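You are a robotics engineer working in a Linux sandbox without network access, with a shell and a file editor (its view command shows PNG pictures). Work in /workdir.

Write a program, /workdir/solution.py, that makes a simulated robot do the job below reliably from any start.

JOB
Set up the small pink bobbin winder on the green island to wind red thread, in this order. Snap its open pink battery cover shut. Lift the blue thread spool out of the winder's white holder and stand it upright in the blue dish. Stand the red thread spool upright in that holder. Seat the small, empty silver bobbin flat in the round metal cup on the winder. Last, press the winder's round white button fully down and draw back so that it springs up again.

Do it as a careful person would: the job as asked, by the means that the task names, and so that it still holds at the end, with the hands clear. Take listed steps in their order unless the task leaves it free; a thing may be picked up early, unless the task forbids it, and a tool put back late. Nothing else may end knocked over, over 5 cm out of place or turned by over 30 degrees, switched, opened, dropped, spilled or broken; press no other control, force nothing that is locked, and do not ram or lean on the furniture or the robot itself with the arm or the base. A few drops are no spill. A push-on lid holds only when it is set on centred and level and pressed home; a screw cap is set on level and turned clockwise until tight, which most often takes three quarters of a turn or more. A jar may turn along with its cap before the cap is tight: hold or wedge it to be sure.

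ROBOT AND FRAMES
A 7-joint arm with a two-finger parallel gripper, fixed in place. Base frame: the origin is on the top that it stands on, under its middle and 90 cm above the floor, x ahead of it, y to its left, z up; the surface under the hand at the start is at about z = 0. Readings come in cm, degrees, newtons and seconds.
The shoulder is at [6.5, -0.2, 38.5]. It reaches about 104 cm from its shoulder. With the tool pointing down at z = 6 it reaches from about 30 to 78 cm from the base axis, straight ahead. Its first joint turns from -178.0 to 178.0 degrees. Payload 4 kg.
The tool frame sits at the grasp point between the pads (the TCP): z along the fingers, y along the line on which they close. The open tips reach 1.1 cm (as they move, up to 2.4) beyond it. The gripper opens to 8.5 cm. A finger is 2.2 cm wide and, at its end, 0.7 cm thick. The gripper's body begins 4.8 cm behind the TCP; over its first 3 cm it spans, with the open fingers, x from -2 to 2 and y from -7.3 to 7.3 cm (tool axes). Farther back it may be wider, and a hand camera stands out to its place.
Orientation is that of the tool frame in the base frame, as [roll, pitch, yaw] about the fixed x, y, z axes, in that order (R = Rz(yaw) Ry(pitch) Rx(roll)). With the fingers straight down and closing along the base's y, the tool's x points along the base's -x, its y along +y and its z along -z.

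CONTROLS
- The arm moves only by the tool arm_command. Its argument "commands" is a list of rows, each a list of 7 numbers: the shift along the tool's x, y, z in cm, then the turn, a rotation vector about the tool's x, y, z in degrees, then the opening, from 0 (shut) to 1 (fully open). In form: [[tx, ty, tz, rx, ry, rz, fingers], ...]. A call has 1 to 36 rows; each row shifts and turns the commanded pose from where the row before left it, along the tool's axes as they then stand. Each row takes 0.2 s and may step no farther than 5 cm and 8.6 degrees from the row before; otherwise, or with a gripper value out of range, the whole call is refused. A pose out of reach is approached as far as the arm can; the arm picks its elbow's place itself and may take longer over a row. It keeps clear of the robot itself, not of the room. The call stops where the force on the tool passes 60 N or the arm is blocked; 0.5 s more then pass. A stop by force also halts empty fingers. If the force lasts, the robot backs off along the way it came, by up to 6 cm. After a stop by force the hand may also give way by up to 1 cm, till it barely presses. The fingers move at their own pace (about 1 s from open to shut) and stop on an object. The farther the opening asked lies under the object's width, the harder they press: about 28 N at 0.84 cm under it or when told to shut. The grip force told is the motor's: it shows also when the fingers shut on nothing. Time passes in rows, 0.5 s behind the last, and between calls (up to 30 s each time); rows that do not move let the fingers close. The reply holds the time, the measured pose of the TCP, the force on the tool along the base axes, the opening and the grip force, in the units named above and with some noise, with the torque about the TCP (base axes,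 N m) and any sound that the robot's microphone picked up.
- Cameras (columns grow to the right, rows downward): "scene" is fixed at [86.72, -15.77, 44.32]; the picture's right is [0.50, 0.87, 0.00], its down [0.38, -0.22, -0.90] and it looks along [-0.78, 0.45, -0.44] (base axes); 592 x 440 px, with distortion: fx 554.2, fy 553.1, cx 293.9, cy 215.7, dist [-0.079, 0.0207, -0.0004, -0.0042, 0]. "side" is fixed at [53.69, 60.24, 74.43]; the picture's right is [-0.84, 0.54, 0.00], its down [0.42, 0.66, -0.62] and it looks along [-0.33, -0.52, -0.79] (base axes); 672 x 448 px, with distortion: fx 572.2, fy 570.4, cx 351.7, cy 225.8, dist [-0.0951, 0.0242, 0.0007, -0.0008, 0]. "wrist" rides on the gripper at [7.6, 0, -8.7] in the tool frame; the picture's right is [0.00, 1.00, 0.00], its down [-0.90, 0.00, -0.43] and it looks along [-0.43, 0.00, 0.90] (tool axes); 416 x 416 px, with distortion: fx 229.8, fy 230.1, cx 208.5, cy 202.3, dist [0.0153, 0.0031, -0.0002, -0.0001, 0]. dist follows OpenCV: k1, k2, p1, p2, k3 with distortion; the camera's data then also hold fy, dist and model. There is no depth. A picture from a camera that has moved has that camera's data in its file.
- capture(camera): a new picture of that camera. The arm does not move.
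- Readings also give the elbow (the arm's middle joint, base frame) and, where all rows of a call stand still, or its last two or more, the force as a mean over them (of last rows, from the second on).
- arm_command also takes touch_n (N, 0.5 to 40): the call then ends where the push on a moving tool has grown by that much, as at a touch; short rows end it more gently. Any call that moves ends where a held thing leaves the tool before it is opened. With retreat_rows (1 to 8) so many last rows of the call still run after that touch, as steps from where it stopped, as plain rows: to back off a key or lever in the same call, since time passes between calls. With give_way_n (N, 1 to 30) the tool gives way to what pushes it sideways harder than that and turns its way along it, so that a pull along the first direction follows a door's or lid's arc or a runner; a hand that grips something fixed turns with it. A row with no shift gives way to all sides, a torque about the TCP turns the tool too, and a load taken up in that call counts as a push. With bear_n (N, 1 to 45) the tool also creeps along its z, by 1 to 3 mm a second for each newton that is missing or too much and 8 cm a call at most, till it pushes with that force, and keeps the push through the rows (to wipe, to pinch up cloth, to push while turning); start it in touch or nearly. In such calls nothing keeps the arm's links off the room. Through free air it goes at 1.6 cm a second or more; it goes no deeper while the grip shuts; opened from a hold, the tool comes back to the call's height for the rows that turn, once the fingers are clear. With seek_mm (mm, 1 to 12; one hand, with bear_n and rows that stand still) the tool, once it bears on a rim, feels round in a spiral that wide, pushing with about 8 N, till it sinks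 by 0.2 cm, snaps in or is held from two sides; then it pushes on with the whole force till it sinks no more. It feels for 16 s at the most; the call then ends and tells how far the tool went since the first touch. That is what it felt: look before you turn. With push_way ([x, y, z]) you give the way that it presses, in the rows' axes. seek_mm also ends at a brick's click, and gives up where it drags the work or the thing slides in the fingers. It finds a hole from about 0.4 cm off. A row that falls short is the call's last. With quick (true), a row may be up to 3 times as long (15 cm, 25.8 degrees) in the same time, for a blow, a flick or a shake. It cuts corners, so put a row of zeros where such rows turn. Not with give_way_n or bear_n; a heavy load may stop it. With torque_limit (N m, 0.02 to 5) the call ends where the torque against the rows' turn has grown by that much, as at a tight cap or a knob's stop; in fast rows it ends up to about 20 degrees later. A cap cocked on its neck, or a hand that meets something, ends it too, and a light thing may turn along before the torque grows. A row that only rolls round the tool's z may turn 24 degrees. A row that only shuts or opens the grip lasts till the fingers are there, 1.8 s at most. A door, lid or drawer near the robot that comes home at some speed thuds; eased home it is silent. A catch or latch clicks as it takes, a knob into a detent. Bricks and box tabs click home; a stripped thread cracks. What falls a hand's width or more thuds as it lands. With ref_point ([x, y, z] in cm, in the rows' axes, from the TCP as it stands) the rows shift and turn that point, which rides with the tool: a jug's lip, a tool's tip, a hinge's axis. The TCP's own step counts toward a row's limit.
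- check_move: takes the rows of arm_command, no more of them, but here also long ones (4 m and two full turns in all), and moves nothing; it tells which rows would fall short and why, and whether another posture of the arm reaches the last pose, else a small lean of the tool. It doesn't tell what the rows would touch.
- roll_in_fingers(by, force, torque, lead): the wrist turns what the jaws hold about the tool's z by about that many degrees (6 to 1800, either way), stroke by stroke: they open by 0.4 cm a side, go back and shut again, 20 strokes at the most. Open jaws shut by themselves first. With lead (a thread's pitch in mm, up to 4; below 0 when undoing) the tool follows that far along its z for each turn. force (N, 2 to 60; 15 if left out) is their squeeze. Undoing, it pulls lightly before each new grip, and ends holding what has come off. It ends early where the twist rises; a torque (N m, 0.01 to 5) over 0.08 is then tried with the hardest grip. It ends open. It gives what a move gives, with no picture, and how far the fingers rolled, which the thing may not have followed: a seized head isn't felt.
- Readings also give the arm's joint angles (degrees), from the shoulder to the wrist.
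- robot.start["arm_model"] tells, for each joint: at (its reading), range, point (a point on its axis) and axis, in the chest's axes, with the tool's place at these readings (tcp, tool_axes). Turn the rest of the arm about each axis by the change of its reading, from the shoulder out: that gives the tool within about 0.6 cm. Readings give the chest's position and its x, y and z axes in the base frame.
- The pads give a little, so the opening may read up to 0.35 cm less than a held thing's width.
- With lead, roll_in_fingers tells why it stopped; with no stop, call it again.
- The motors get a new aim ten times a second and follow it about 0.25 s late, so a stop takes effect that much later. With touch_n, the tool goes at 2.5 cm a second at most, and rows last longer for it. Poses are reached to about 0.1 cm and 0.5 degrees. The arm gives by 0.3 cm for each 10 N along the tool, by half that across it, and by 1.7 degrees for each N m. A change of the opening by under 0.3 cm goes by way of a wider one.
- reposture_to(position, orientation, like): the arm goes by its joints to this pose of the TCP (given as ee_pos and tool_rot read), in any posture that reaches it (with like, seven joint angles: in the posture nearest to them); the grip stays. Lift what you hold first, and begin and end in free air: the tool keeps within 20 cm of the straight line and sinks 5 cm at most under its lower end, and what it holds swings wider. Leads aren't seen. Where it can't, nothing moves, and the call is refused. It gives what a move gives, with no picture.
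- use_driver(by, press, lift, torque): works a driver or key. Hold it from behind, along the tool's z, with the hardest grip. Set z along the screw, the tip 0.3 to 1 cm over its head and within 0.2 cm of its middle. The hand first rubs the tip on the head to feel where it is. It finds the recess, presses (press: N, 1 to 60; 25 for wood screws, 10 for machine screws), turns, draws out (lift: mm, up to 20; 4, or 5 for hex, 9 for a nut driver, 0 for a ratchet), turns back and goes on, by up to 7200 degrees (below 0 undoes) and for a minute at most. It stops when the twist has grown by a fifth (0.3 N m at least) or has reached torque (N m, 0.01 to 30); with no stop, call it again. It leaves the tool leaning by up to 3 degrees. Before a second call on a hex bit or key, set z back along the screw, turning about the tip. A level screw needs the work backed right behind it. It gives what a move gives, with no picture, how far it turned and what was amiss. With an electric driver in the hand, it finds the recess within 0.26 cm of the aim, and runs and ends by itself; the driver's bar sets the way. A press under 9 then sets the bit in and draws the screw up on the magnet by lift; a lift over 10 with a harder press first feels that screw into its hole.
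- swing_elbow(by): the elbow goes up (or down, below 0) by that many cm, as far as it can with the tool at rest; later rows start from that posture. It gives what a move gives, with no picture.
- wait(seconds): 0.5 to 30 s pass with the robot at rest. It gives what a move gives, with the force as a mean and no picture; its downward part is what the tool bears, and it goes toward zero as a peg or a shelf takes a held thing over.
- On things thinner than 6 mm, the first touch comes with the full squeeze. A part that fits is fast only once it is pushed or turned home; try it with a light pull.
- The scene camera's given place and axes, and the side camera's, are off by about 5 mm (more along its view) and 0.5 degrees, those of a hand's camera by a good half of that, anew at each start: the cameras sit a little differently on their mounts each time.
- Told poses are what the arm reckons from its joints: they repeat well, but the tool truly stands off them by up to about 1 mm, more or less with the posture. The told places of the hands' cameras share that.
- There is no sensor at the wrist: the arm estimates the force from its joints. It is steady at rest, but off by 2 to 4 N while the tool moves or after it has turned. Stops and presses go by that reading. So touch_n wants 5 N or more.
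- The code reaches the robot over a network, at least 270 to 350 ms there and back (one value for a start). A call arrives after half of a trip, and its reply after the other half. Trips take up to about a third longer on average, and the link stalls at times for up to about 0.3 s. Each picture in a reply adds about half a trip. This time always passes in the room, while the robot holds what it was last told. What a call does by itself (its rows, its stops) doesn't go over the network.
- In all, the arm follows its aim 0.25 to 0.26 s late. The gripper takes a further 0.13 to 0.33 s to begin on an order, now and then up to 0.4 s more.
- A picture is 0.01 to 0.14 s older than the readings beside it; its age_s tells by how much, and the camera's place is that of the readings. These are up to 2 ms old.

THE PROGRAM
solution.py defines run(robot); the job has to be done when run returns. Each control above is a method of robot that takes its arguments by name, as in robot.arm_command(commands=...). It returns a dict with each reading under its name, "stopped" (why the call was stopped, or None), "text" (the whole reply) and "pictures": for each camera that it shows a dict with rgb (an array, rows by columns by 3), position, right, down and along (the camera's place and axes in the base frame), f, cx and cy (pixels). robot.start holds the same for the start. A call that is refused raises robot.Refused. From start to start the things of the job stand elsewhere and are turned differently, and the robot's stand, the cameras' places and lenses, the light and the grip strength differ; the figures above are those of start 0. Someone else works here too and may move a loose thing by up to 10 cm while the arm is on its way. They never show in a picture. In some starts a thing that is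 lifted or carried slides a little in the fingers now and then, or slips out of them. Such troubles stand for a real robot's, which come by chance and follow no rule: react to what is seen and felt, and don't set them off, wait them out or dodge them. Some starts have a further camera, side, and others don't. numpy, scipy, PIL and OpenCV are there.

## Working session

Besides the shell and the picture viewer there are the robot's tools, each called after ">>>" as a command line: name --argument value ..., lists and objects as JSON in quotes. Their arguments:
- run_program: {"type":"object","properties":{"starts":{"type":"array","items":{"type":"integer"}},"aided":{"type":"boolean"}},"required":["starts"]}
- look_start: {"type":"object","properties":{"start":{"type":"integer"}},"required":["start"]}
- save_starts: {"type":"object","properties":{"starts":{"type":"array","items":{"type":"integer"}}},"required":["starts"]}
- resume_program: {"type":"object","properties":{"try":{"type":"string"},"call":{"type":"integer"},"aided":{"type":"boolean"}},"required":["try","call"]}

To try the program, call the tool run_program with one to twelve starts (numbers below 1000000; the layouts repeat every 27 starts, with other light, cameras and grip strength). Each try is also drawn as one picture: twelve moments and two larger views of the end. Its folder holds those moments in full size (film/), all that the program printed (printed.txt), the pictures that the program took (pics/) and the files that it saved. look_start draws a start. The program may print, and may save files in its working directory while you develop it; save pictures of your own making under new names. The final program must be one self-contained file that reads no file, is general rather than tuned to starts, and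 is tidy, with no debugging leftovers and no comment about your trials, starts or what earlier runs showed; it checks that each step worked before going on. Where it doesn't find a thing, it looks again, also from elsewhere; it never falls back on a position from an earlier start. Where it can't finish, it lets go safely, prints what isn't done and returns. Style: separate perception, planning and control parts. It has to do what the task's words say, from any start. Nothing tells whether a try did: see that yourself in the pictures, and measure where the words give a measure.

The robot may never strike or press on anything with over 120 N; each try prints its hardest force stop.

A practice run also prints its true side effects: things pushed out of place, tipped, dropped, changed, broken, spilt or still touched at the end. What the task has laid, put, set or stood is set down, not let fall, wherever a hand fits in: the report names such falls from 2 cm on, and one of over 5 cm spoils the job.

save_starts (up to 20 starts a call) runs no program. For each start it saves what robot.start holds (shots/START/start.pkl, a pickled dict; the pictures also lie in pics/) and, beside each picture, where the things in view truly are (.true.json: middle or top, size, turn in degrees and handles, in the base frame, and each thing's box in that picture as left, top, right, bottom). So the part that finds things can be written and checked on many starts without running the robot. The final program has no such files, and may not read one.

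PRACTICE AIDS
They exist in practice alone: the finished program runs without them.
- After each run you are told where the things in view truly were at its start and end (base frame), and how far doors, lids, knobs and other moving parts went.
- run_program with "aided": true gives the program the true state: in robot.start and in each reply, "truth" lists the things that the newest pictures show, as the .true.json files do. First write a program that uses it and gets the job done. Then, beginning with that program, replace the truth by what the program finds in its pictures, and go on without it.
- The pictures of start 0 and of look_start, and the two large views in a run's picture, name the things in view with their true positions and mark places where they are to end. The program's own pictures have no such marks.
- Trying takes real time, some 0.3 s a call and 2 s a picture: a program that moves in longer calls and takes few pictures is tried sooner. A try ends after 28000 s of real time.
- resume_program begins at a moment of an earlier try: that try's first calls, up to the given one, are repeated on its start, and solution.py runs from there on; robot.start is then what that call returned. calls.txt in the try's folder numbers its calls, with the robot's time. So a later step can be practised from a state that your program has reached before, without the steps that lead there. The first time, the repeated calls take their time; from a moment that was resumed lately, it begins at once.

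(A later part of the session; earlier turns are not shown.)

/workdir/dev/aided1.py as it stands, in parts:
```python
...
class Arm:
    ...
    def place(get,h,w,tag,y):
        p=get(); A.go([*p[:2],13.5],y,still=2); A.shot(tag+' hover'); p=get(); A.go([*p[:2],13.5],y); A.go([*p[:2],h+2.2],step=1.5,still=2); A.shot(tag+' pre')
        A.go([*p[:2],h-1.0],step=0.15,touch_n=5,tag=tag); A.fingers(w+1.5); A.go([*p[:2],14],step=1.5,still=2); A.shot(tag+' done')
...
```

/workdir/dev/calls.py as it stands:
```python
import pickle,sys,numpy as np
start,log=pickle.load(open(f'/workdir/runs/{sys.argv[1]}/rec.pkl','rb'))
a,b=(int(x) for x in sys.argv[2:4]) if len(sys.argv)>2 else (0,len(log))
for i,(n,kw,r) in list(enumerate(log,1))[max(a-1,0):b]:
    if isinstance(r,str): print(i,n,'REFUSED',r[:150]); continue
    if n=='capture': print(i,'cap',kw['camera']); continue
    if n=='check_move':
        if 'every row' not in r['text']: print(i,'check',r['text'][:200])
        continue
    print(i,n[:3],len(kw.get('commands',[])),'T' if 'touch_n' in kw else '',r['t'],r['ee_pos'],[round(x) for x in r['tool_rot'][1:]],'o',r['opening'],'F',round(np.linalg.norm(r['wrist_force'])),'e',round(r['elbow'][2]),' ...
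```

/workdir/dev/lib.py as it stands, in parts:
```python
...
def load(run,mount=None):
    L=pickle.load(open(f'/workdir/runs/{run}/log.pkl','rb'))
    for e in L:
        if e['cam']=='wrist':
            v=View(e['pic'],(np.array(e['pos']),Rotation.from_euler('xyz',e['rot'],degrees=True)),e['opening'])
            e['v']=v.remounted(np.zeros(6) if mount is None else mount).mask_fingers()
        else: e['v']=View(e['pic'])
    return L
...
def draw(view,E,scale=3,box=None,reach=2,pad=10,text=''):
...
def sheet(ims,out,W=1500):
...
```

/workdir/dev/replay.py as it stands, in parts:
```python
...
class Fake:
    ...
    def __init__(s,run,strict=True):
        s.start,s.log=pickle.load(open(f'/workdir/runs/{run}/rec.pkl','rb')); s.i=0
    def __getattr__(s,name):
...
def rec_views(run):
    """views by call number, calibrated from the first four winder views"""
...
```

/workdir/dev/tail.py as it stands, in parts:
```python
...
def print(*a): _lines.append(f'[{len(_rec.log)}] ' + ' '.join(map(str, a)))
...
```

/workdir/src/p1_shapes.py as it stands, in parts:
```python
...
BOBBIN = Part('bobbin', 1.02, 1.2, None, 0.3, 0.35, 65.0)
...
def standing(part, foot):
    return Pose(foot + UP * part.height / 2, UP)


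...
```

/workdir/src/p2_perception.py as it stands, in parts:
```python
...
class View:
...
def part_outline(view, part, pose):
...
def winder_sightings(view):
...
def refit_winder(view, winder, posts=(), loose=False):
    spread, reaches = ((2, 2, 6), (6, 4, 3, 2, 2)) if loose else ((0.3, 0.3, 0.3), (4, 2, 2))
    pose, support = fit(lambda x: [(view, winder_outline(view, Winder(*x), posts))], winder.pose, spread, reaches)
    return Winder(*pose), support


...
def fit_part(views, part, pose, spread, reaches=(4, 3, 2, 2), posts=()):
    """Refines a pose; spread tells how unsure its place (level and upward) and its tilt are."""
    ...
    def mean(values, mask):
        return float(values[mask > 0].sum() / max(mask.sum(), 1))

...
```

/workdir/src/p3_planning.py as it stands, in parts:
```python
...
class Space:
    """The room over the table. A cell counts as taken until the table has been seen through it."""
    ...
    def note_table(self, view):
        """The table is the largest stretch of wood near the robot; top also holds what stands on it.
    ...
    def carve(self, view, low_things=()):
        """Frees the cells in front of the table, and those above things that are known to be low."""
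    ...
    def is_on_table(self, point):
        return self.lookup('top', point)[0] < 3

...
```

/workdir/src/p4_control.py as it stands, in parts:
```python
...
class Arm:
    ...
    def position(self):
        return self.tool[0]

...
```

>>> run_program --starts '[28,39,50,42,49,47]'

```text
start 28: the program ran to its end; ended at 441 s after 191 calls; force stops 0; side effects: none; picture: runs/014_start28/film.png
truly, at the start (base frame, cm): winder battery cover middle [44.7, -2.9, 7.2], turned to 90.0 degrees (shut 0.0, open 90.0); thread spool middle [41.2, -4.4, 6.1], turned 0.0 degrees; button dish middle [49.8, 25.1, 1.8], turned -41.0 degrees; thread spool middle [53.1, -27.5, 2.5], turned -167.0 degrees; winder spool holder top [41.2, -4.4, 3.6], turned 90.0 degrees; empty bobbin middle [37.9, 19.4, 0.6], turned 53.0 degrees; inside of the winder spindle top [41.2, 4.6, 4.1], turned 90.0 degrees; winder button middle [45.4, 4.9, 3.9], slid to -0.0 (shut 0.0, open 0.3); heat press switch middle [68.6, 3.9, 15.9], turned to -0.0 degrees (shut 0.0, open 50.0); winder spindle middle [41.2, 4.6, 4.1], turned to 0.0 degrees (shut 0.0, open 360.0); heat press dial middle [68.6, 9.1, 5.5], turned to 0.0 degrees (shut 0.0, open 180.0); rechargeable battery middle [45.6, -2.8, 4.3], turned 90.0 degrees; bobbin winder middle [43.0, 0.1, 3.0], turned 90.0 degrees
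truly, at the end (base frame, cm): winder battery cover middle [46.3, -3.0, 5.0], turned to -0.0 degrees (shut 0.0, open 90.0); thread spool middle [49.7, 24.9, 2.9], turned -15.0 degrees; button dish middle [49.8, 25.1, 1.8], turned -41.0 degrees; thread spool middle [41.2, -4.3, 6.1], turned -62.0 degrees; winder spool holder top [41.2, -4.4, 3.6], turned 89.0 degrees; empty bobbin middle [41.3, 4.6, 4.7], turned -34.0 degrees; inside of the winder spindle top [41.3, 4.6, 4.1], turned 89.0 degrees; winder button middle [45.5, 4.8, 3.9], slid to -0.0 (shut 0.0, open 0.3); winder spindle middle [41.3, 4.6, 4.1], turned to 9378.3 degrees (shut 0.0, open 360.0); bobbin winder middle [43.1, 0.1, 3.0], turned 89.0 degrees; heat press switch middle [68.6, 3.9, 15.9], turned to -0.0 degrees (shut 0.0, open 50.0); heat press dial middle [68.6, 9.1, 5.5], turned to 0.0 degrees (shut 0.0, open 180.0); heat press plug middle [59.5, -25.8, 12.7], turned 180.0 degrees; heat press cord middle [62.1, -19.5, 2.5]; coat button middle [30.0, -18.9, 0.2], turned 0.0 degrees; heat press middle [83.7, -3.5, 8.5], turned -180.0 degrees
truly, parts that move: winder battery cover turns from 0 (shut) to 90 (open) degrees: 90 at the start, -0 to 90 on the way, -0 at the end; winder button slides from 0 (shut) to 3 (open) mm: -0 at the start, -0 to 3 on the way, -0 at the end; heat press switch turns from 0 (shut) to 50 (open) degrees: -0 at the start, -0 to -0 on the way, -0 at the end; winder spindle turns from 0 (shut) to 360 (open) degrees: 0 at the start, -0.5 to 9378.3 on the way, 9378.3 at the end; heat press dial turns from 0 (shut) to 180 (open) degrees: 0 at the start, 0 to 0 on the way, 0 at the end; winder battery bay spring slides from 0 (shut) to 3 (open) mm: 1.7 at the start, 1.7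 to 1.7 on the way, 1.7 at the end; heat press lid turns from 0 (shut) to 58 (open) degrees: 57.7 at the start, 57.7 to 57.7 on the way, 57.7 at the end; top island drawer slides from 0 (shut) to 408 (open) mm: 0 at the start, 0 to 0 on the way, 0 at the end

start 39: the program ran to its end; ended at 402 s after 185 calls; force stops 0; side effects: none; picture: runs/014_start39/film.png
truly, at the start (base frame, cm): winder battery cover middle [44.7, -5.4, 7.2], turned to 90.0 degrees (shut 0.0, open 90.0); thread spool middle [41.2, -6.9, 6.1], turned 0.0 degrees; button dish middle [47.8, 15.7, 1.8], turned 156.0 degrees; thread spool middle [54.7, -19.6, 2.5], turned -122.0 degrees; winder spool holder top [41.2, -6.9, 3.6], turned 90.0 degrees; empty bobbin middle [36.0, 8.3, 0.6], turned -139.0 degrees; inside of the winder spindle top [41.2, 2.1, 4.1], turned 90.0 degrees; winder button middle [45.4, 2.4, 3.9], slid to -0.0 (shut 0.0, open 0.3); heat press switch middle [68.6, 8.9, 15.9], turned to -0.0 degrees (shut 0.0, open 50.0); heat press dial middle [68.6, 14.1, 5.5], turned to 0.0 degrees (shut 0.0, open 180.0); winder spindle middle [41.2, 2.1, 4.1], turned to 0.0 degrees (shut 0.0, open 360.0); rechargeable battery middle [45.6, -5.3, 4.3], turned 90.0 degrees; heat press lid middle [89.0, 0.0, 28.5], turned to 57.7 degrees (shut 0.0, open 58.0); bobbin winder middle [43.0, -2.4, 3.0], turned 90.0 degrees; heat press plug middle [59.5, -20.8, 12.7], turned 180.0 degrees; heat press cord middle [62.1, -14.5, 2.5]
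truly, at the end (base frame, cm): winder battery cover middle [46.3, -5.4, 5.0], turned to -0.0 degrees (shut 0.0, open 90.0); thread spool middle [47.9, 15.8, 2.9], turned 90.0 degrees; button dish middle [47.8, 15.7, 1.8], turned 156.0 degrees; thread spool middle [41.2, -6.9, 6.1], turned 14.0 degrees; winder spool holder top [41.2, -6.9, 3.6], turned 90.0 degrees; empty bobbin middle [41.1, 2.1, 4.7], turned -90.0 degrees; inside of the winder spindle top [41.2, 2.1, 4.1], turned 90.0 degrees; winder button middle [45.4, 2.4, 3.9], slid to -0.0 (shut 0.0, open 0.3); winder spindle middle [41.2, 2.1, 4.1], turned to 9112.1 degrees (shut 0.0, open 360.0); bobbin winder middle [43.0, -2.4, 3.0], turned 90.0 degrees; heat press switch middle [68.6, 8.9, 15.9], turned to -0.0 degrees (shut 0.0, open 50.0); heat press plug middle [59.5, -20.8, 12.7], turned 180.0 degrees; heat press cord middle [62.1, -14.5, 2.5]; heat press dial middle [68.6, 14.1, 5.5], turned to 0.0 degrees (shut 0.0, open 180.0); coat button middle [30.0, -21.4, 0.2], turned 0.0 degrees; heat press middle [83.7, 1.5, 8.5], turned -180.0 degrees
truly, parts that move: winder battery cover turns from 0 (shut) to 90 (open) degrees: 90 at the start, -0 to 90 on the way, -0 at the end; winder button slides from 0 (shut) to 3 (open) mm: -0 at the start, -0 to 3 on the way, -0 at the end; heat press switch turns from 0 (shut) to 50 (open) degrees: -0 at the start, -0 to -0 on the way, -0 at the end; heat press dial turns from 0 (shut) to 180 (open) degrees: 0 at the start, 0 to 0 on the way, 0 at the end; winder spindle turns from 0 (shut) to 360 (open) degrees: 0 at the start, -0.1 to 9112.1 on the way, 9112.1 at the end; heat press lid turns from 0 (shut) to 58 (open) degrees: 57.7 at the start, 57.7 to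 57.7 on the way, 57.7 at the end; winder battery bay spring slides from 0 (shut) to 3 (open) mm: 1.7 at the start, 1.7 to 1.7 on the way, 1.7 at the end

start 50: the program ran to its end; ended at 396 s after 178 calls; force stops 0; side effects: none; picture: runs/014_start50/film.png
truly, at the start (base frame, cm): winder battery cover middle [44.7, -10.7, 7.2], turned to 90.0 degrees (shut 0.0, open 90.0); thread spool middle [41.2, -12.2, 6.1], turned 0.0 degrees; button dish middle [52.1, 8.2, 1.8], turned -167.0 degrees; thread spool middle [49.4, -18.7, 2.5], turned 51.0 degrees; winder spool holder top [41.2, -12.2, 3.6], turned 90.0 degrees; empty bobbin middle [30.3, 11.1, 0.6], turned -92.0 degrees; inside of the winder spindle top [41.2, -3.2, 4.1], turned 90.0 degrees; winder button middle [45.4, -2.9, 3.9], slid to -0.0 (shut 0.0, open 0.3); heat press plug middle [59.5, -20.8, 12.7], turned 180.0 degrees; rechargeable battery middle [45.6, -10.6, 4.3], turned 90.0 degrees; heat press cord middle [62.1, -14.5, 2.5]; winder spindle middle [41.2, -3.2, 4.1], turned to 0.0 degrees (shut 0.0, open 360.0); bobbin winder middle [43.0, -7.7, 3.0], turned 90.0 degrees; heat press switch middle [68.6, 8.9, 15.9], turned to -0.0 degrees (shut 0.0, open 50.0); heat press dial middle [68.6, 14.1, 5.5], turned to 0.0 degrees (shut 0.0, open 180.0); heat press lid middle [89.0, 0.0, 28.5], turned to 57.7 degrees (shut 0.0, open 58.0)
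truly, at the end (base frame, cm): winder battery cover middle [46.3, -10.7, 5.0], turned to -0.0 degrees (shut 0.0, open 90.0); thread spool middle [52.0, 8.0, 2.9], turned -15.0 degrees; button dish middle [52.1, 8.2, 1.8], turned -167.0 degrees; thread spool middle [41.2, -12.2, 6.1], turned 52.0 degrees; winder spool holder top [41.2, -12.2, 3.6], turned 90.0 degrees; empty bobbin middle [41.1, -3.2, 4.7], turned -48.0 degrees; inside of the winder spindle top [41.2, -3.2, 4.1], turned 90.0 degrees; winder button middle [45.4, -2.9, 3.9], slid to -0.0 (shut 0.0, open 0.3); winder spindle middle [41.2, -3.2, 4.1], turned to 9494.0 degrees (shut 0.0, open 360.0); bobbin winder middle [43.0, -7.7, 3.0], turned 90.0 degrees; heat press plug middle [59.5, -20.8, 12.7], turned 180.0 degrees; heat press cord middle [62.1, -14.5, 2.5]; heat press switch middle [68.6, 8.9, 15.9], turned to -0.0 degrees (shut 0.0, open 50.0); coat button middle [30.0, -26.7, 0.2], turned 0.0 degrees; heat press dial middle [68.6, 14.1, 5.5], turned to 0.0 degrees (shut 0.0, open 180.0); heat press middle [83.7, 1.5, 8.5], turned -180.0 degrees
truly, parts that move: winder battery cover turns from 0 (shut) to 90 (open) degrees: 90 at the start, -0 to 90 on the way, -0 at the end; winder button slides from 0 (shut) to 3 (open) mm: -0 at the start, -0 to 3 on the way, -0 at the end; winder spindle turns from 0 (shut) to 360 (open) degrees: 0 at the start, 0 to 9494 on the way, 9494 at the end; heat press switch turns from 0 (shut) to 50 (open) degrees: -0 at the start, -0 to -0 on the way, -0 at the end; heat press dial turns from 0 (shut) to 180 (open) degrees: 0 at the start, 0 to 0 on the way, 0 at the end; heat press lid turns from 0 (shut) to 58 (open) degrees: 57.7 at the start, 57.7 to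 57.7 on the way, 57.7 at the end; winder battery bay spring slides from 0 (shut) to 3 (open) mm: 1.7 at the start, 1.7 to 1.7 on the way, 1.7 at the end; top island drawer slides from 0 (shut) to 408 (open) mm: 0 at the start, 0 to 0 on the way, 0 at the end

start 42: the program ran to its end; ended at 388 s after 173 calls; force stops 0; side effects: none; picture: runs/014_start42/film.png
truly, at the start (base frame, cm): winder battery cover middle [34.6, 11.0, 7.2], turned to 90.0 degrees (shut 0.0, open 90.0); thread spool middle [31.1, 9.5, 6.1], turned 0.0 degrees; button dish middle [54.6, 15.1, 1.8], turned -111.0 degrees; thread spool middle [44.5, 3.6, 2.5], turned -60.0 degrees; winder spool holder top [31.1, 9.5, 3.6], turned 90.0 degrees; empty bobbin middle [10.1, 36.8, 0.6], turned -33.0 degrees; inside of the winder spindle top [31.1, 18.5, 4.1], turned 90.0 degrees; winder button middle [35.3, 18.8, 3.9], slid to -0.0 (shut 0.0, open 0.3); heat press plug middle [59.5, -15.8, 12.7], turned 180.0 degrees; heat press cord middle [62.1, -9.5, 2.5]; rechargeable battery middle [35.5, 11.1, 4.3], turned 90.0 degrees; coat button middle [19.9, -5.0, 0.2], turned 0.0 degrees; bobbin winder middle [32.9, 14.0, 3.0], turned 90.0 degrees; heat press switch middle [68.6, 13.9, 15.9], turned to -0.0 degrees (shut 0.0, open 50.0)
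truly, at the end (base frame, cm): winder battery cover middle [36.2, 11.0, 5.0], turned to -0.0 degrees (shut 0.0, open 90.0); thread spool middle [54.4, 15.0, 2.9], turned -90.0 degrees; button dish middle [54.6, 15.1, 1.8], turned -111.0 degrees; thread spool middle [31.1, 9.5, 6.1], turned 164.0 degrees; winder spool holder top [31.1, 9.5, 3.6], turned 90.0 degrees; empty bobbin middle [31.1, 18.5, 4.7], turned -18.0 degrees; inside of the winder spindle top [31.1, 18.5, 4.1], turned 90.0 degrees; winder button middle [35.3, 18.8, 3.9], slid to -0.0 (shut 0.0, open 0.3); winder spindle middle [31.1, 18.5, 4.1], turned to 9106.2 degrees (shut 0.0, open 360.0); bobbin winder middle [32.9, 14.0, 3.0], turned 90.0 degrees; heat press switch middle [68.6, 13.9, 15.9], turned to -0.0 degrees (shut 0.0, open 50.0); coat button middle [19.9, -5.0, 0.2], turned 0.0 degrees; heat press dial middle [68.6, 19.1, 5.5], turned to 0.0 degrees (shut 0.0, open 180.0); heat press plug middle [59.5, -15.8, 12.7], turned 180.0 degrees; heat press cord middle [62.1, -9.5, 2.5]
truly, parts that move: winder battery cover turns from 0 (shut) to 90 (open) degrees: 90 at the start, -0 to 90 on the way, -0 at the end; winder button slides from 0 (shut) to 3 (open) mm: -0 at the start, -0 to 3 on the way, -0 at the end; heat press switch turns from 0 (shut) to 50 (open) degrees: -0 at the start, -0 to -0 on the way, -0 at the end; winder spindle turns from 0 (shut) to 360 (open) degrees: 0 at the start, 0 to 9106.2 on the way, 9106.2 at the end; heat press dial turns from 0 (shut) to 180 (open) degrees: 0 at the start, 0 to 0 on the way, 0 at the end; winder battery bay spring slides from 0 (shut) to 3 (open) mm: 1.7 at the start, 1.7 to 1.7 on the way, 1.7 at the end; heat press lid turns from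 0 (shut) to 58 (open) degrees: 57.7 at the start, 57.7 to 57.7 on the way, 57.7 at the end; top island drawer slides from 0 (shut) to 408 (open) mm: 0 at the start, 0 to 0 on the way, 0 at the end

start 49: the program ran to its end; ended at 385 s after 175 calls; force stops 0; side effects: none; picture: runs/014_start49/film.png
truly, at the start (base frame, cm): winder battery cover middle [4.2, -39.7, 7.2], turned to 90.0 degrees (shut 0.0, open 90.0); thread spool middle [2.7, -36.2, 6.1], turned -90.0 degrees; button dish middle [26.0, -42.3, 1.8], turned 94.0 degrees; thread spool middle [0.6, -28.7, 2.5], turned 37.0 degrees; winder spool holder top [2.7, -36.2, 3.6], turned 0.0 degrees; empty bobbin middle [34.8, -12.6, 0.6], turned 22.0 degrees; inside of the winder spindle top [11.7, -36.2, 4.1], turned 0.0 degrees; winder button middle [12.0, -40.4, 3.9], slid to -0.0 (shut 0.0, open 0.3); winder spindle middle [11.7, -36.2, 4.1], turned to 0.0 degrees (shut 0.0, open 360.0); bobbin winder middle [7.2, -38.0, 3.0], turned 0.0 degrees; rechargeable battery middle [4.3, -40.6, 4.3], turned 0.0 degrees
truly, at the end (base frame, cm): winder battery cover middle [4.2, -41.3, 5.0], turned to -0.0 degrees (shut 0.0, open 90.0); thread spool middle [25.8, -42.3, 2.9], turned -83.0 degrees; button dish middle [26.0, -42.3, 1.8], turned 94.0 degrees; thread spool middle [2.7, -36.3, 6.1], turned -68.0 degrees; winder spool holder top [2.7, -36.2, 3.6], turned 0.0 degrees; empty bobbin middle [11.7, -36.3, 4.7], turned -133.0 degrees; inside of the winder spindle top [11.7, -36.2, 4.1], turned 0.0 degrees; winder button middle [12.0, -40.4, 3.9], slid to -0.0 (shut 0.0, open 0.3); winder spindle middle [11.7, -36.2, 4.1], turned to 9256.3 degrees (shut 0.0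, open 360.0); bobbin winder middle [7.2, -38.0, 3.0], turned 0.0 degrees; heat press switch middle [13.9, -63.7, 15.9], turned to -0.0 degrees (shut 0.0, open 50.0); heat press plug middle [-15.8, -54.5, 12.7], turned 90.0 degrees; heat press dial middle [19.1, -63.7, 5.5], turned to 0.0 degrees (shut 0.0, open 180.0); heat press cord middle [-9.5, -57.1, 2.5]; coat button middle [-11.8, -25.0, 0.2], turned -90.0 degrees; heat press middle [6.5, -78.8, 8.5], turned 90.0 degrees
truly, parts that move: winder battery cover turns from 0 (shut) to 90 (open) degrees: 90 at the start, -0 to 90 on the way, -0 at the end; winder button slides from 0 (shut) to 3 (open) mm: -0 at the start, -0 to 3 on the way, -0 at the end; winder spindle turns from 0 (shut) to 360 (open) degrees: 0 at the start, 0 to 9256.3 on the way, 9256.3 at the end; heat press switch turns from 0 (shut) to 50 (open) degrees: -0 at the start, -0 to -0 on the way, -0 at the end; heat press dial turns from 0 (shut) to 180 (open) degrees: 0 at the start, 0 to 0 on the way, 0 at the end; winder battery bay spring slides from 0 (shut) to 3 (open) mm: 1.7 at the start, 1.7 to 1.7 on the way, 1.7 at the end; heat press lid turns from 0 (shut) to 58 (open) degrees: 57.7 at the start, 57.7 to 57.7 on the way, 57.7 at the end

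start 47: the program ran to its end; ended at 670 s after 337 calls; force stops 0; side effects: none; picture: runs/014_start47/film.png
truly, at the start (base frame, cm): winder battery cover middle [33.2, 30.0, 7.2], turned to 90.0 degrees (shut 0.0, open 90.0); thread spool middle [31.8, 26.5, 6.1], turned 45.0 degrees; button dish middle [29.1, 65.8, 1.8], turned -39.0 degrees; thread spool middle [46.3, 3.0, 2.5], turned 57.0 degrees; winder spool holder top [31.8, 26.5, 3.6], turned 135.0 degrees; empty bobbin middle [13.4, 23.0, 0.6], turned 40.0 degrees; inside of the winder spindle top [25.4, 32.9, 4.1], turned 135.0 degrees; winder button middle [28.2, 36.1, 3.9], slid to -0.0 (shut 0.0, open 0.3); coat button middle [34.1, 8.3, 0.2], turned 45.0 degrees; heat press plug middle [60.3, 23.8, 12.7], turned -135.0 degrees; rechargeable battery middle [33.8, 30.7, 4.3], turned 135.0 degrees; bobbin winder middle [29.8, 31.0, 3.0], turned 135.0 degrees; winder spindle middle [25.4, 32.9, 4.1], turned to 0.0 degrees (shut 0.0, open 360.0); heat press cord middle [57.7, 30.1, 2.5]
truly, at the end (base frame, cm): winder battery cover middle [34.3, 31.2, 5.0], turned to -0.0 degrees (shut 0.0, open 90.0); thread spool middle [29.1, 65.7, 2.9], turned -15.0 degrees; button dish middle [29.1, 65.8, 1.8], turned -39.0 degrees; thread spool middle [31.8, 26.5, 6.1], turned 41.0 degrees; winder spool holder top [31.8, 26.5, 3.6], turned 135.0 degrees; empty bobbin middle [-14.0, 13.4, 0.9], turned 27.0 degrees; inside of the winder spindle top [25.4, 32.9, 4.1], turned 135.0 degrees; winder button middle [28.2, 36.1, 3.9], slid to -0.0 (shut 0.0, open 0.3); heat press switch middle [45.8, 51.3, 15.9], turned to -0.0 degrees (shut 0.0, open 50.0); heat press dial middle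 [42.1, 55.0, 5.5], turned to 0.0 degrees (shut 0.0, open 180.0); heat press lid middle [66.5, 59.4, 28.5], turned to 57.7 degrees (shut 0.0, open 58.0); heat press middle [61.7, 56.7, 8.5], turned -135.0 degrees; winder spindle middle [25.4, 32.9, 4.1], turned to -0.0 degrees (shut 0.0, open 360.0); bobbin winder middle [29.8, 31.0, 3.0], turned 135.0 degrees; heat press plug middle [60.3, 23.8, 12.7], turned -135.0 degrees; heat press cord middle [57.7, 30.1, 2.5]
truly, parts that move: winder battery cover turns from 0 (shut) to 90 (open) degrees: 90 at the start, -0 to 90 on the way, -0 at the end; winder button slides from 0 (shut) to 3 (open) mm: -0 at the start, -0 to -0 on the way, -0 at the end; winder spindle turns from 0 (shut) to 360 (open) degrees: 0 at the start, 0 to 0 on the way, -0 at the end; heat press switch turns from 0 (shut) to 50 (open) degrees: -0 at the start, -0 to -0 on the way, -0 at the end; heat press dial turns from 0 (shut) to 180 (open) degrees: 0 at the start, 0 to 0 on the way, 0 at the end; winder battery bay spring slides from 0 (shut) to 3 (open) mm: 1.7 at the start, 1.7 to 1.7 on the way, 1.7 at the end; heat press lid turns from 0 (shut) to 58 (open) degrees: 57.7 at the start, 57.7 to 57.7 on the way, 57.7 at the end; top island drawer slides from 0 (shut) to 408 (open) mm: 0 at the start, 0 to 0 on the way, 0 at the end
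```

```bash
cd /workdir && dev/notes.sh 014; python3 - <<'E'
import pickle,glob
for d in sorted(glob.glob('/workdir/runs/014_*')):
    s,l=pickle.load(open(d+'/rec.pkl','rb')); print(d,list(s['pictures']))
E
```

```text
== 014_start28
[99] room [(-195, 20.0, 0.8), (-210, 20.0, 0.3), (-225, 28.0, 0.2), (-180, 20.0, 0.3)]
[190] The winder is set up.
   min {'calibrated': 0.91, 'winder': 0.69, 'hover': 0.81, 'pre': 0.79, 'held': 0.81, 'dish': 0.98, 'in dish': 0.68}
== 014_start39
[80] seek red spool [ 55. -20.   2.] []
[96] room [(-225, 20.0, 1.2), (-210, 28.0, 1.2), (-210, 20.0, 0.8), (-210, 35.0, 0.9)]
[184] The winder is set up.
   min {'calibrated': 0.94, 'winder': 0.68, 'hover': 0.77, 'pre': 0.78, 'held': 0.77, 'dish': 0.98, 'in dish': 0.67}
== 014_start42
[161] seat bobbin 0.58 [-0.01 -0.03 -0.  ] 0.59 73.8
[172] The winder is set up.
   min {'calibrated': 0.93, 'winder': 0.66, 'hover': 0.82, 'pre': 0.78, 'held': 0.85, 'dish': 0.95, 'in dish': 0.7}
== 014_start47
[55] room [(-120, 0.0, -0.7), (-105, 0.0, -0.6), (-135, 0.0, -0.8), (60, 0.0, -1.6)]
[164] room [(60, 25.0, 1.8), (75, 25.0, 1.2), (45, 18.0, 0.9), (30, 18.0, 0.9)]
[179] Setback: the bobbin slipped out of the fingers.
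[193] located Pose(centre=array([-13.70056289,  13.44772189,   0.68082039]), axis=array([-0.53709266, -0.22847853,  0.81199079])) 0.7653061224489796
[199] room [(23, 0.0, -6.8), (203, 0.0, -6.7)]
[211] Setback: the arm didn't get where it was sent (out of reach).
[248] seek bobbin [ 8. 27.  1.] [(0.45, 0.0, array([ 28.1, -17.8,   1. ])), (0.42, 0.0, array([11.4, 17.7,  1. ]))]
[256] seek bobbin [ 28. -18.   1.] [(0.2, 0.0, array([  0.6, -19.1,   0.6])), (0.17, 0.0, array([  0.5, -19.1,   0.6]))]
[267] seek bobbin [34.  9.  1.] [(0.51, 0.42, array([11. , 19.9,  1. ])), (0.22, 0.03, array([67.2, 21.3,  0.6]))]
[273] seek bobbin [38. -4.  1.] [(0.18, 0.0, array([ 16.4, -26.5,   0.6])), (0.12, 0.77, array([34.2,  8.5,  0.6]))]
[277] seek bobbin [34.  9.  1.] [(0.31, 0.2, array([56. , 32.8,  1. ])), (0.26, 0.2, array([56. , 32.9,  1. ]))]
[281] seek bobbin [-32.  12.   1.] [(0.49, 0.0, array([-5.8, 24. ,  1. ])), (0.44, 0.0, array([-5.1, 24.3,  0.6]))]
[292] seek bobbin [-6. 24.  1.] [(0.52, 0.42, array([12.9, 18.1,  1. ])), (0.32, 0.0, array([-15.8,  10.3,   1. ]))]
[295] seek bobbin [33. 24.  1.] [(0.46, 0.0, array([ 6.7, 50.6,  1. ])), (0.34, 0.14, array([61.9, 16.5,  1. ]))]
[306] seek bobbin [-8. 30.  1.] [(0.47, 0.49, array([-13.8,  13.5,   1. ])), (0.19, 0.24, array([44.6, 43.1,  1. ]))]
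[311] seek bobbin [-8. 30.  1.] [(0.31, 0.0, array([-11.1,  20.5,   0.6])), (0.14, 0.75, array([-7.6, 28.8,  0.6]))]
[314] seek bobbin [62. 16.  1.] [(0.08, 0.18, array([ 8.5, 21.5,  1. ])), (0.06, 0.2, array([57.2, 36. ,  1. ]))]
[323] seek bobbin [-22.  17.   1.] [(0.42, 0.45, array([ 6.8, 25.6,  1. ])), (0.34, 0.0, array([19.8, 30.6,  1. ]))]
[326] seek bobbin [20. 31.  1.] [(0.26, 0.34, array([61. , 15.2,  0.6])), (0.22, 0.0, array([36.7,  4.4,  1. ]))]
[333] seek bobbin [27. 33.  5.] [(0.49, 0.24, array([40.9, 50.8,  0.6])), (0.41, 0.22, array([58.5, 26.5,  1. ]))]
[336] seek bobbin [41. 51.  1.] [(0.42, 0.0, array([44.6, 64.6,  1. ])), (0.26, 0.0, array([24.8, 36.2,  4.6]))]
[336] Gave up, as the bobbin was not found. Not done: seat the bobbin in the cup, make sure that the blue spool still stands, press the button.
   min {'calibrated': 0.89, 'winder': 0.65, 'hover': 0.78, 'pre': 0.67, 'held': 0.58, 'dish': 0.98, 'in dish': 0.67}
== 014_start49
[91] room [(-75, 10.0, 3.0), (-90, 10.0, 2.5), (-60, 10.0, 2.3), (-105, 10.0, 1.7)]
[164] seat bobbin 0.67 [ 0.09  0.03 -0.  ] 0.81 12.0
[174] The winder is set up.
   min {'calibrated': 0.93, 'winder': 0.66, 'hover': 0.79, 'pre': 0.8, 'held': 0.84, 'dish': 1.0, 'in dish': 0.64}
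== 014_start50
[9] seek winder [43. -7.  0.] []
[92] room [(-90, 0.0, 0.6), (-210, 0.0, 0.1), (-225, 0.0, -0.1), (-75, 0.0, -0.3)]
[168] seat bobbin 0.57 [-0.    0.01  0.  ] 0.7 88.3
[177] The winder is set up.
   min {'calibrated': 0.89, 'winder': 0.61, 'hover': 0.81, 'pre': 0.84, 'held': 0.82, 'dish': 1.0, 'in dish': 0.64}
/workdir/runs/014_start28 ['scene', 'wrist', 'side']
/workdir/runs/014_start39 ['scene', 'wrist', 'side']
/workdir/runs/014_start42 ['scene', 'wrist', 'side']
/workdir/runs/014_start47 ['scene', 'wrist', 'side']
/workdir/runs/014_start49 ['scene', 'wrist', 'side']
/workdir/runs/014_start50 ['scene', 'wrist', 'side']
```

```bash
cd /workdir && sed -n '/\[15[0-9]\]/,/\[211\]/p' runs/014_start47/notes.txt; python3 dev/calls.py 014_start47 162 214 | cut -c1-150; cd dev; cat > t31.py <<'E'
from replay import *
run=sys.argv[1]; start,log=pickle.load(open(f'/workdir/runs/{run}/rec.pkl','rb')); ims=[]
sc=float(sys.argv[2])
for i in map(int,sys.argv[3:]):
    im=list(log[i-1][2]['pictures'].values())[0]['rgb'].copy(); im=cv2.resize(im,None,fx=sc,fy=sc,interpolation=cv2.INTER_CUBIC); cv2.putText(im,str(i),(4,16),0,.55,(255,0,0),2); ims.append(im)
sheet(ims,'a.png',1700)
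E
```

```text
[152] seek bobbin [13. 22.  1.] [(0.71, 0.91, array([13.5, 23. ,  0.6])), (0.57, 0.27, array([33.6,  8.7,  0.6]))]
[164] room [(60, 25.0, 1.8), (75, 25.0, 1.2), (45, 18.0, 0.9), (30, 18.0, 0.9)]
[171] hover bobbin 0.78 [-0.02  0.15 -0.  ] 60 25.0
[173] pre 0.67 [ 0.03 -0.05 -0.  ]
[176] held 0.58 [-0.02 -0.   -0.  ] 25.0
[179] Setback: the bobbin slipped out of the fingers.
[189] seek bobbin [-13.  13.   1.] [(0.64, 0.79, array([-13.7,  13.7,   0.6])), (0.2, 0.0, array([18.5, 16.6,  0.6]))]
[193] located Pose(centre=array([-13.70056289,  13.44772189,   0.68082039]), axis=array([-0.53709266, -0.22847853,  0.81199079])) 0.7653061224489796
[199] room [(23, 0.0, -6.8), (203, 0.0, -6.7)]
[211] Setback: the arm didn't get where it was sent (out of reach).
162 arm 31  368.1 [22.06, 18.12, 29.01] [0, -19] o 8.52 F 1 e 56 j7 20  
163 arm 11  371.1 [25.81, 12.76, 28.95] [0, -40] o 8.52 F 2 e 57 j7 14  
164 cap wrist
166 arm 1  374.0 [25.81, 12.76, 28.95] [0, -40] o 4.32 F 1 e 57 j7 14  
167 swi 0  375.9 [25.8, 12.76, 28.95] [0, -40] o 4.32 F 1 e 46 j7 33  
168 arm 21  380.9 [14.06, 23.78, 29.0] [25, 60] o 4.32 F 2 e 59 j7 58  
169 arm 14 T 387.0 [14.04, 23.8, 17.09] [25, 60] o 4.32 F 1 e 51 j7 62  
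170 arm 8 T 390.6 [14.03, 23.73, 11.13] [25, 60] o 4.32 F 1 e 46 j7 63  
171 cap wrist
172 arm 11 T 395.8 [14.08, 23.87, 3.1] [25, 60] o 4.32 F 0 e 40 j7 63  
173 cap wrist
174 arm 1  398.1 [14.08, 23.89, 3.11] [25, 60] o 1.88 F 1 e 40 j7 63  
175 arm 10  401.0 [14.1, 23.81, 12.67] [25, 60] o 1.88 F 1 e 48 j7 63  
176 cap wrist
178 swi 0  403.6 [14.09, 23.82, 12.66] [25, 60] o 1.88 F 1 e 56 j7 54  
179 arm 18  407.0 [20.84, 28.49, 12.72] [25, -1] o 0.0 F 3 e 54 j7 20 stopped in row 13: the held thing left the tool; t thud
180 arm 8  409.4 [20.74, 28.48, 14.54] [25, -1] o 0.0 F 1 e 55 j7 19  
181 cap scene
182 cap side
183 swi 0  412.8 [20.72, 28.48, 14.53] [25, -1] o 0.0 F 1 e 46 j7 25  
184 arm 14  416.5 [20.92, 28.47, 29.1] [25, -1] o 0.0 F 3 e 65 j7 8  
185 arm 1  418.7 [20.91, 28.47, 29.07] [25, -1] o 8.52 F 2 e 65 j7 8  
187 swi 0  420.8 [20.91, 28.48, 29.07] [25, -1] o 8.52 F 2 e 56 j7 21  
188 arm 19  425.4 [-10.61, 28.38, 29.01] [0, 80] o 8.52 F 0 e 62 j7 26  
189 cap wrist
191 swi 0  428.7 [-10.62, 28.38, 29.01] [0, 80] o 8.52 F 1 e 48 j7 42  
192 arm 22  434.0 [-23.72, 13.62, 29.12] [0, -180] o 8.52 F 4 e 62 j7 91  
193 cap wrist
195 arm 19  440.1 [-15.44, 23.22, 29.01] [0, 100] o 8.52 F 0 e 57 j7 42  
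196 cap wrist
198 arm 19  445.8 [-23.67, 13.39, 29.11] [0, 180] o 8.52 F 3 e 62 j7 91  
199 cap wrist
200 check would fall short: row 12, 13, 14, 15, 16 (row 12: the arm would meet the robot's body; short by 0.2 cm and 4.0 degrees; no clear posture rea
203 arm 29  454.2 [8.07, 29.13, 28.92] [0, 40] o 8.52 F 1 e 58 j7 31  
204 cap wrist
206 arm 8  457.5 [10.88, 24.17, 28.92] [0, 20] o 8.52 F 1 e 58 j7 24  
207 cap wrist
208 arm 1  459.9 [10.88, 24.17, 28.91] [0, 20] o 4.32 F 1 e 58 j7 24  
209 swi 0  461.9 [10.87, 24.18, 28.9] [0, 20] o 4.32 F 1 e 46 j7 46  
210 arm 27  464.7 [4.89, 21.54, 29.06] [0, 44] o 4.32 F 0 e 49 j7 58  
211 arm 18  466.4 [4.04, 21.26, 28.99] [0, 53] o 4.32 F 0 e 47 j7 69  
212 arm 7  468.6 [4.06, 21.26, 30.05] [0, 53] o 4.32 F 1 e 47 j7 70  
213 cap scene
214 cap side
```

```bash
cd /workdir/dev && python3 t31.py 014_start47 1 152 164 171 173 176 189 193 199
```

```text
(no output)
```

View /workdir/dev/a.png

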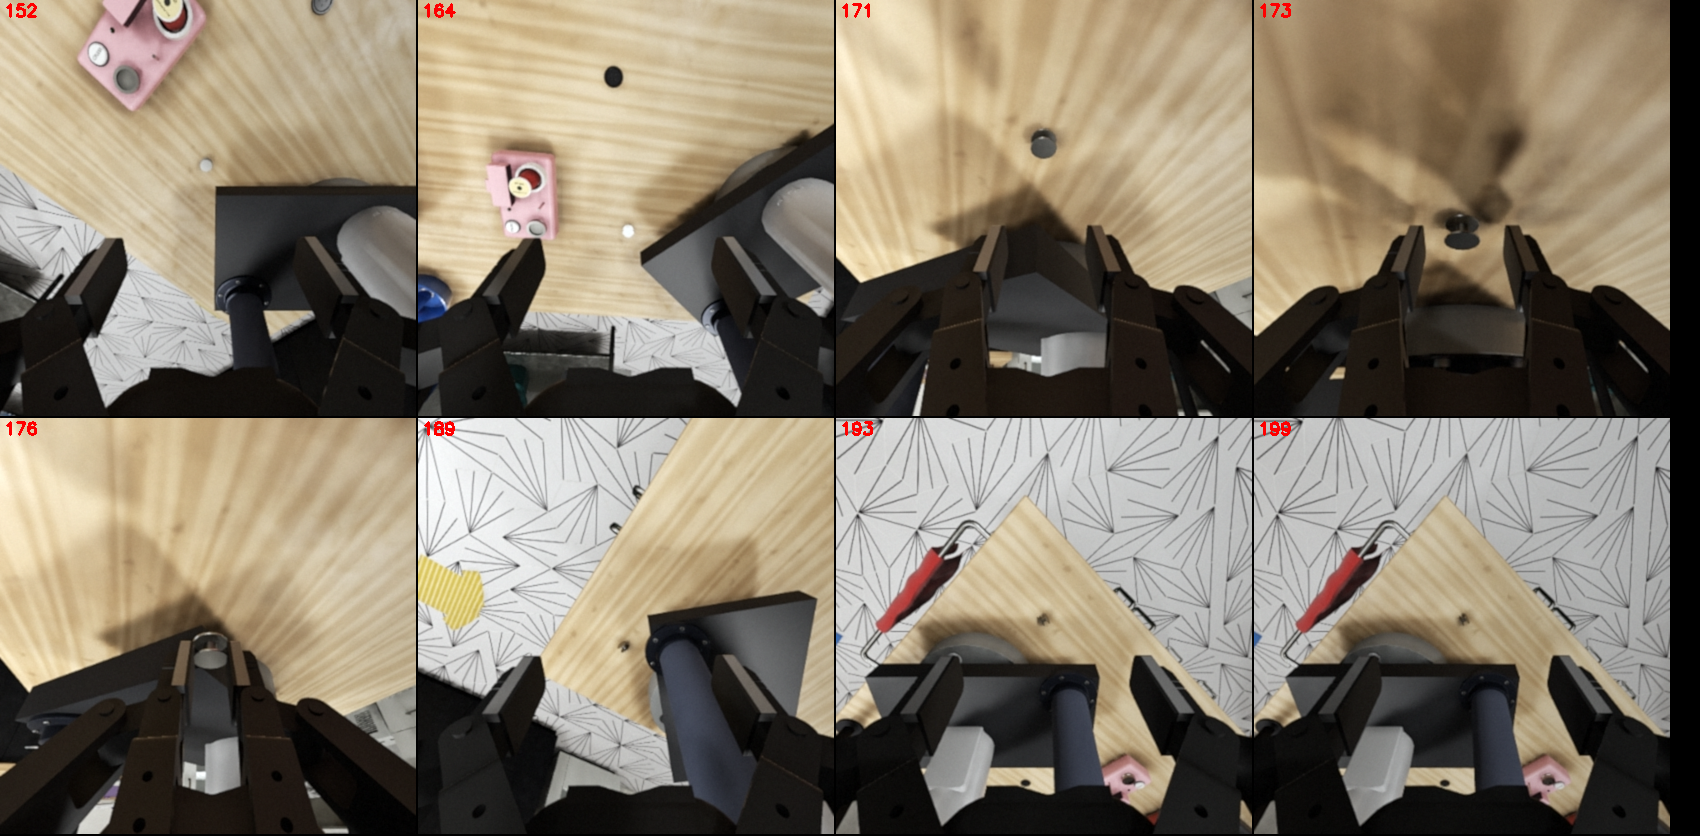

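```bash
cd /workdir/dev && cat > t32.py <<'E'
# seat-check views of the bobbin
from replay import *
import re
ims=[]
for run in sys.argv[1:]:
    V,W=rec_views(run); m=re.findall(r'\[(\d+)\] seat bobbin',open(f'../runs/{run}/notes.txt').read())
    if not m: continue
    I=[i for i in V if i<=int(m[0])][-2:]; vs=[V[i] for i in I]; W,_=refit_winder(vs[0],W,loose=True)
    p,s=fit_part(vs,BOBBIN,standing(BOBBIN,W.cup),(.15,.01,.1),(3,2,2))
    for v in vs: ims.append(draw(v,part_outline(v,BOBBIN,p),5,pad=16,text=f'{run[-2:]} {s:.2f}'))
sheet(ims,'a.png',1750)
E
python3 t32.py 014_start28 014_start39 014_start42 014_start49 014_start50 012_start0 012_start4 012_start18 011_start4; cp a.png b.png; python3 - <<'E'
from replay import *
ims=[]
for run,i in (('014_start50',9),('014_start39',80)):
    V,W=rec_views(run); v=V[i]; ims.append(v.rgb.astype(np.uint8)); c=v.colours
    ims.append(np.dstack([c['red']*255|c['pink']*160,c['wood']*200,c['blue']*255|c['pink']*160]).astype(np.uint8))
sheet(ims,'a.png',1700)
E
```

```text
(no output)
```

View /workdir/dev/b.png

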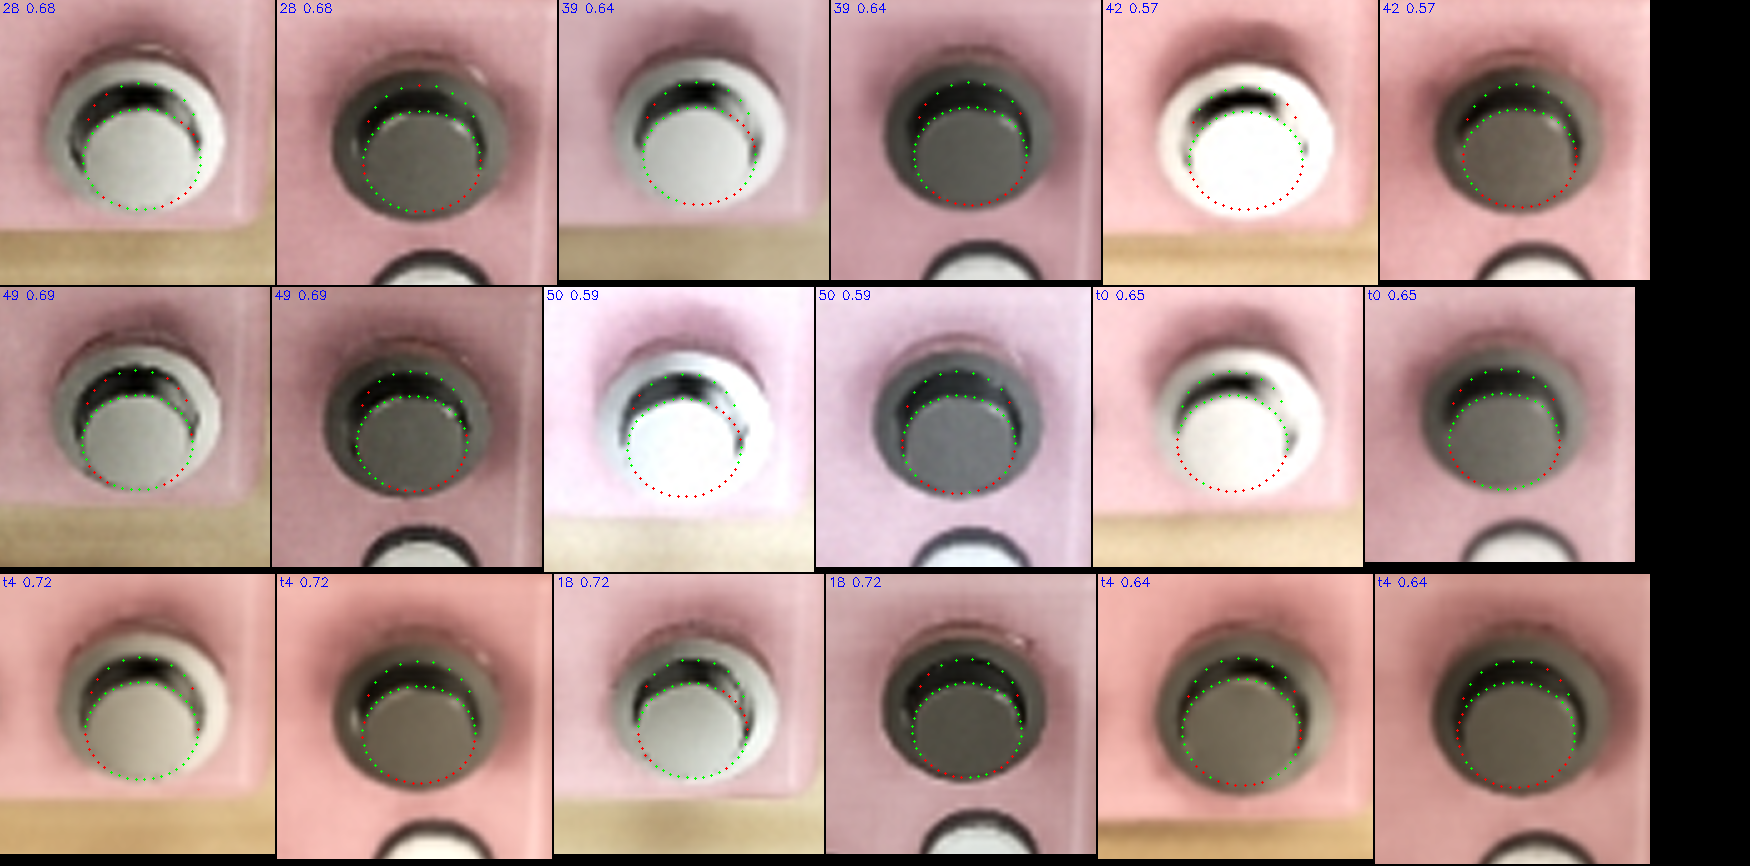

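View /workdir/dev/a.png

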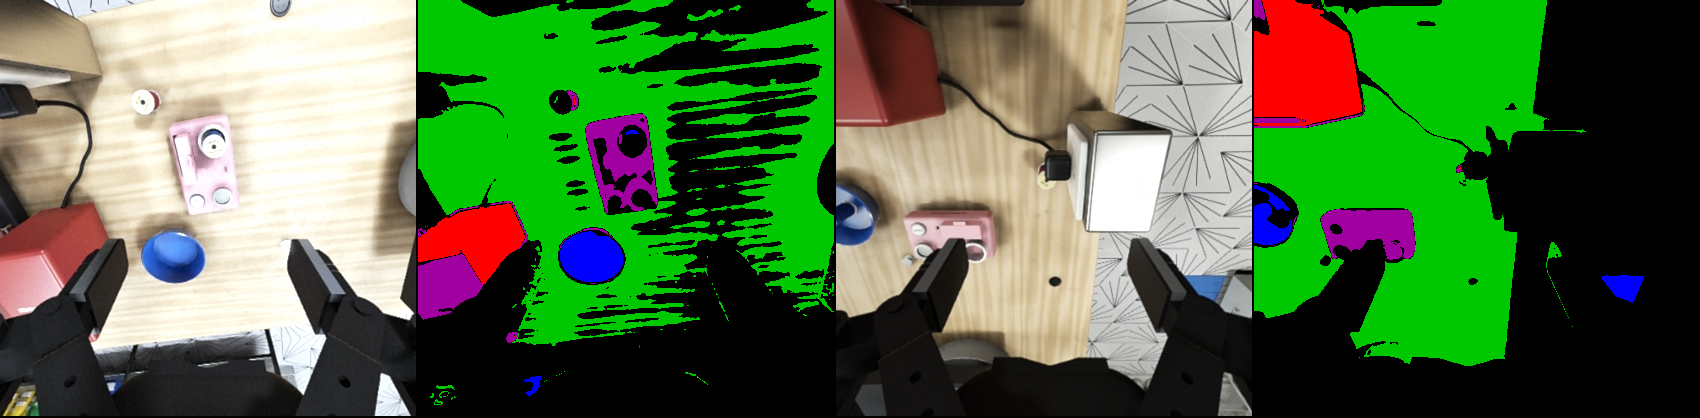

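```bash
cd /workdir/dev && python3 - <<'E'
from replay import *
V,W=rec_views('014_start50'); v=V[9]
print([(round(s.score,2),s.place.round(1)) for s in winder_sightings(v)])
for p in ((300,180),(330,100),(280,260),(120,180),(200,60),(350,300),(215,170),(190,190)): print(p,v.rgb[p[1]-1:p[1]+2,p[0]-1:p[0]+2].mean((0,1)).round())
S=Space(); ims=[]
for i,w in V.items():
    if i<=13:
        S.note_table(w) if w.tool is None else S.carve(w)
        print(i,w.position.round(),S.table.sum(),S.is_on_table(W.centre))
        ims.append(cv2.resize(np.dstack([S.wood,S.table,S.top]).astype(np.uint8)[::-1,::-1]*255,None,fx=2,fy=2))
for i,w in V.items():
    if i<=13 and i!=9:
        c=w.colours; ims+= [w.rgb.astype(np.uint8),np.dstack([c['red']*255|c['pink']*160,c['wood']*200,c['blue']*255|c['pink']*160]).astype(np.uint8)]
sheet(ims,'a.png',1750)
E
```

```text
[(0.8, array([43. , -7.7,  0. ])), (0.12, array([78. ,  4.9,  0. ]))]
(300, 180) [255. 255. 253.]
(330, 100) [255. 254. 237.]
(280, 260) [255. 254. 245.]
(120, 180) [240. 226. 197.]
(200, 60) [250. 240. 216.]
(350, 300) [35. 36. 37.]
(215, 170) [254. 239. 253.]
(190, 190) [253. 237. 252.]
1 [97. 37. 43.] 3268 True
2 [12. 55. 59.] 4763 True
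9 [ 41. -18.  38.] 1246 False
12 [21.  1. 38.] 4328 True
```

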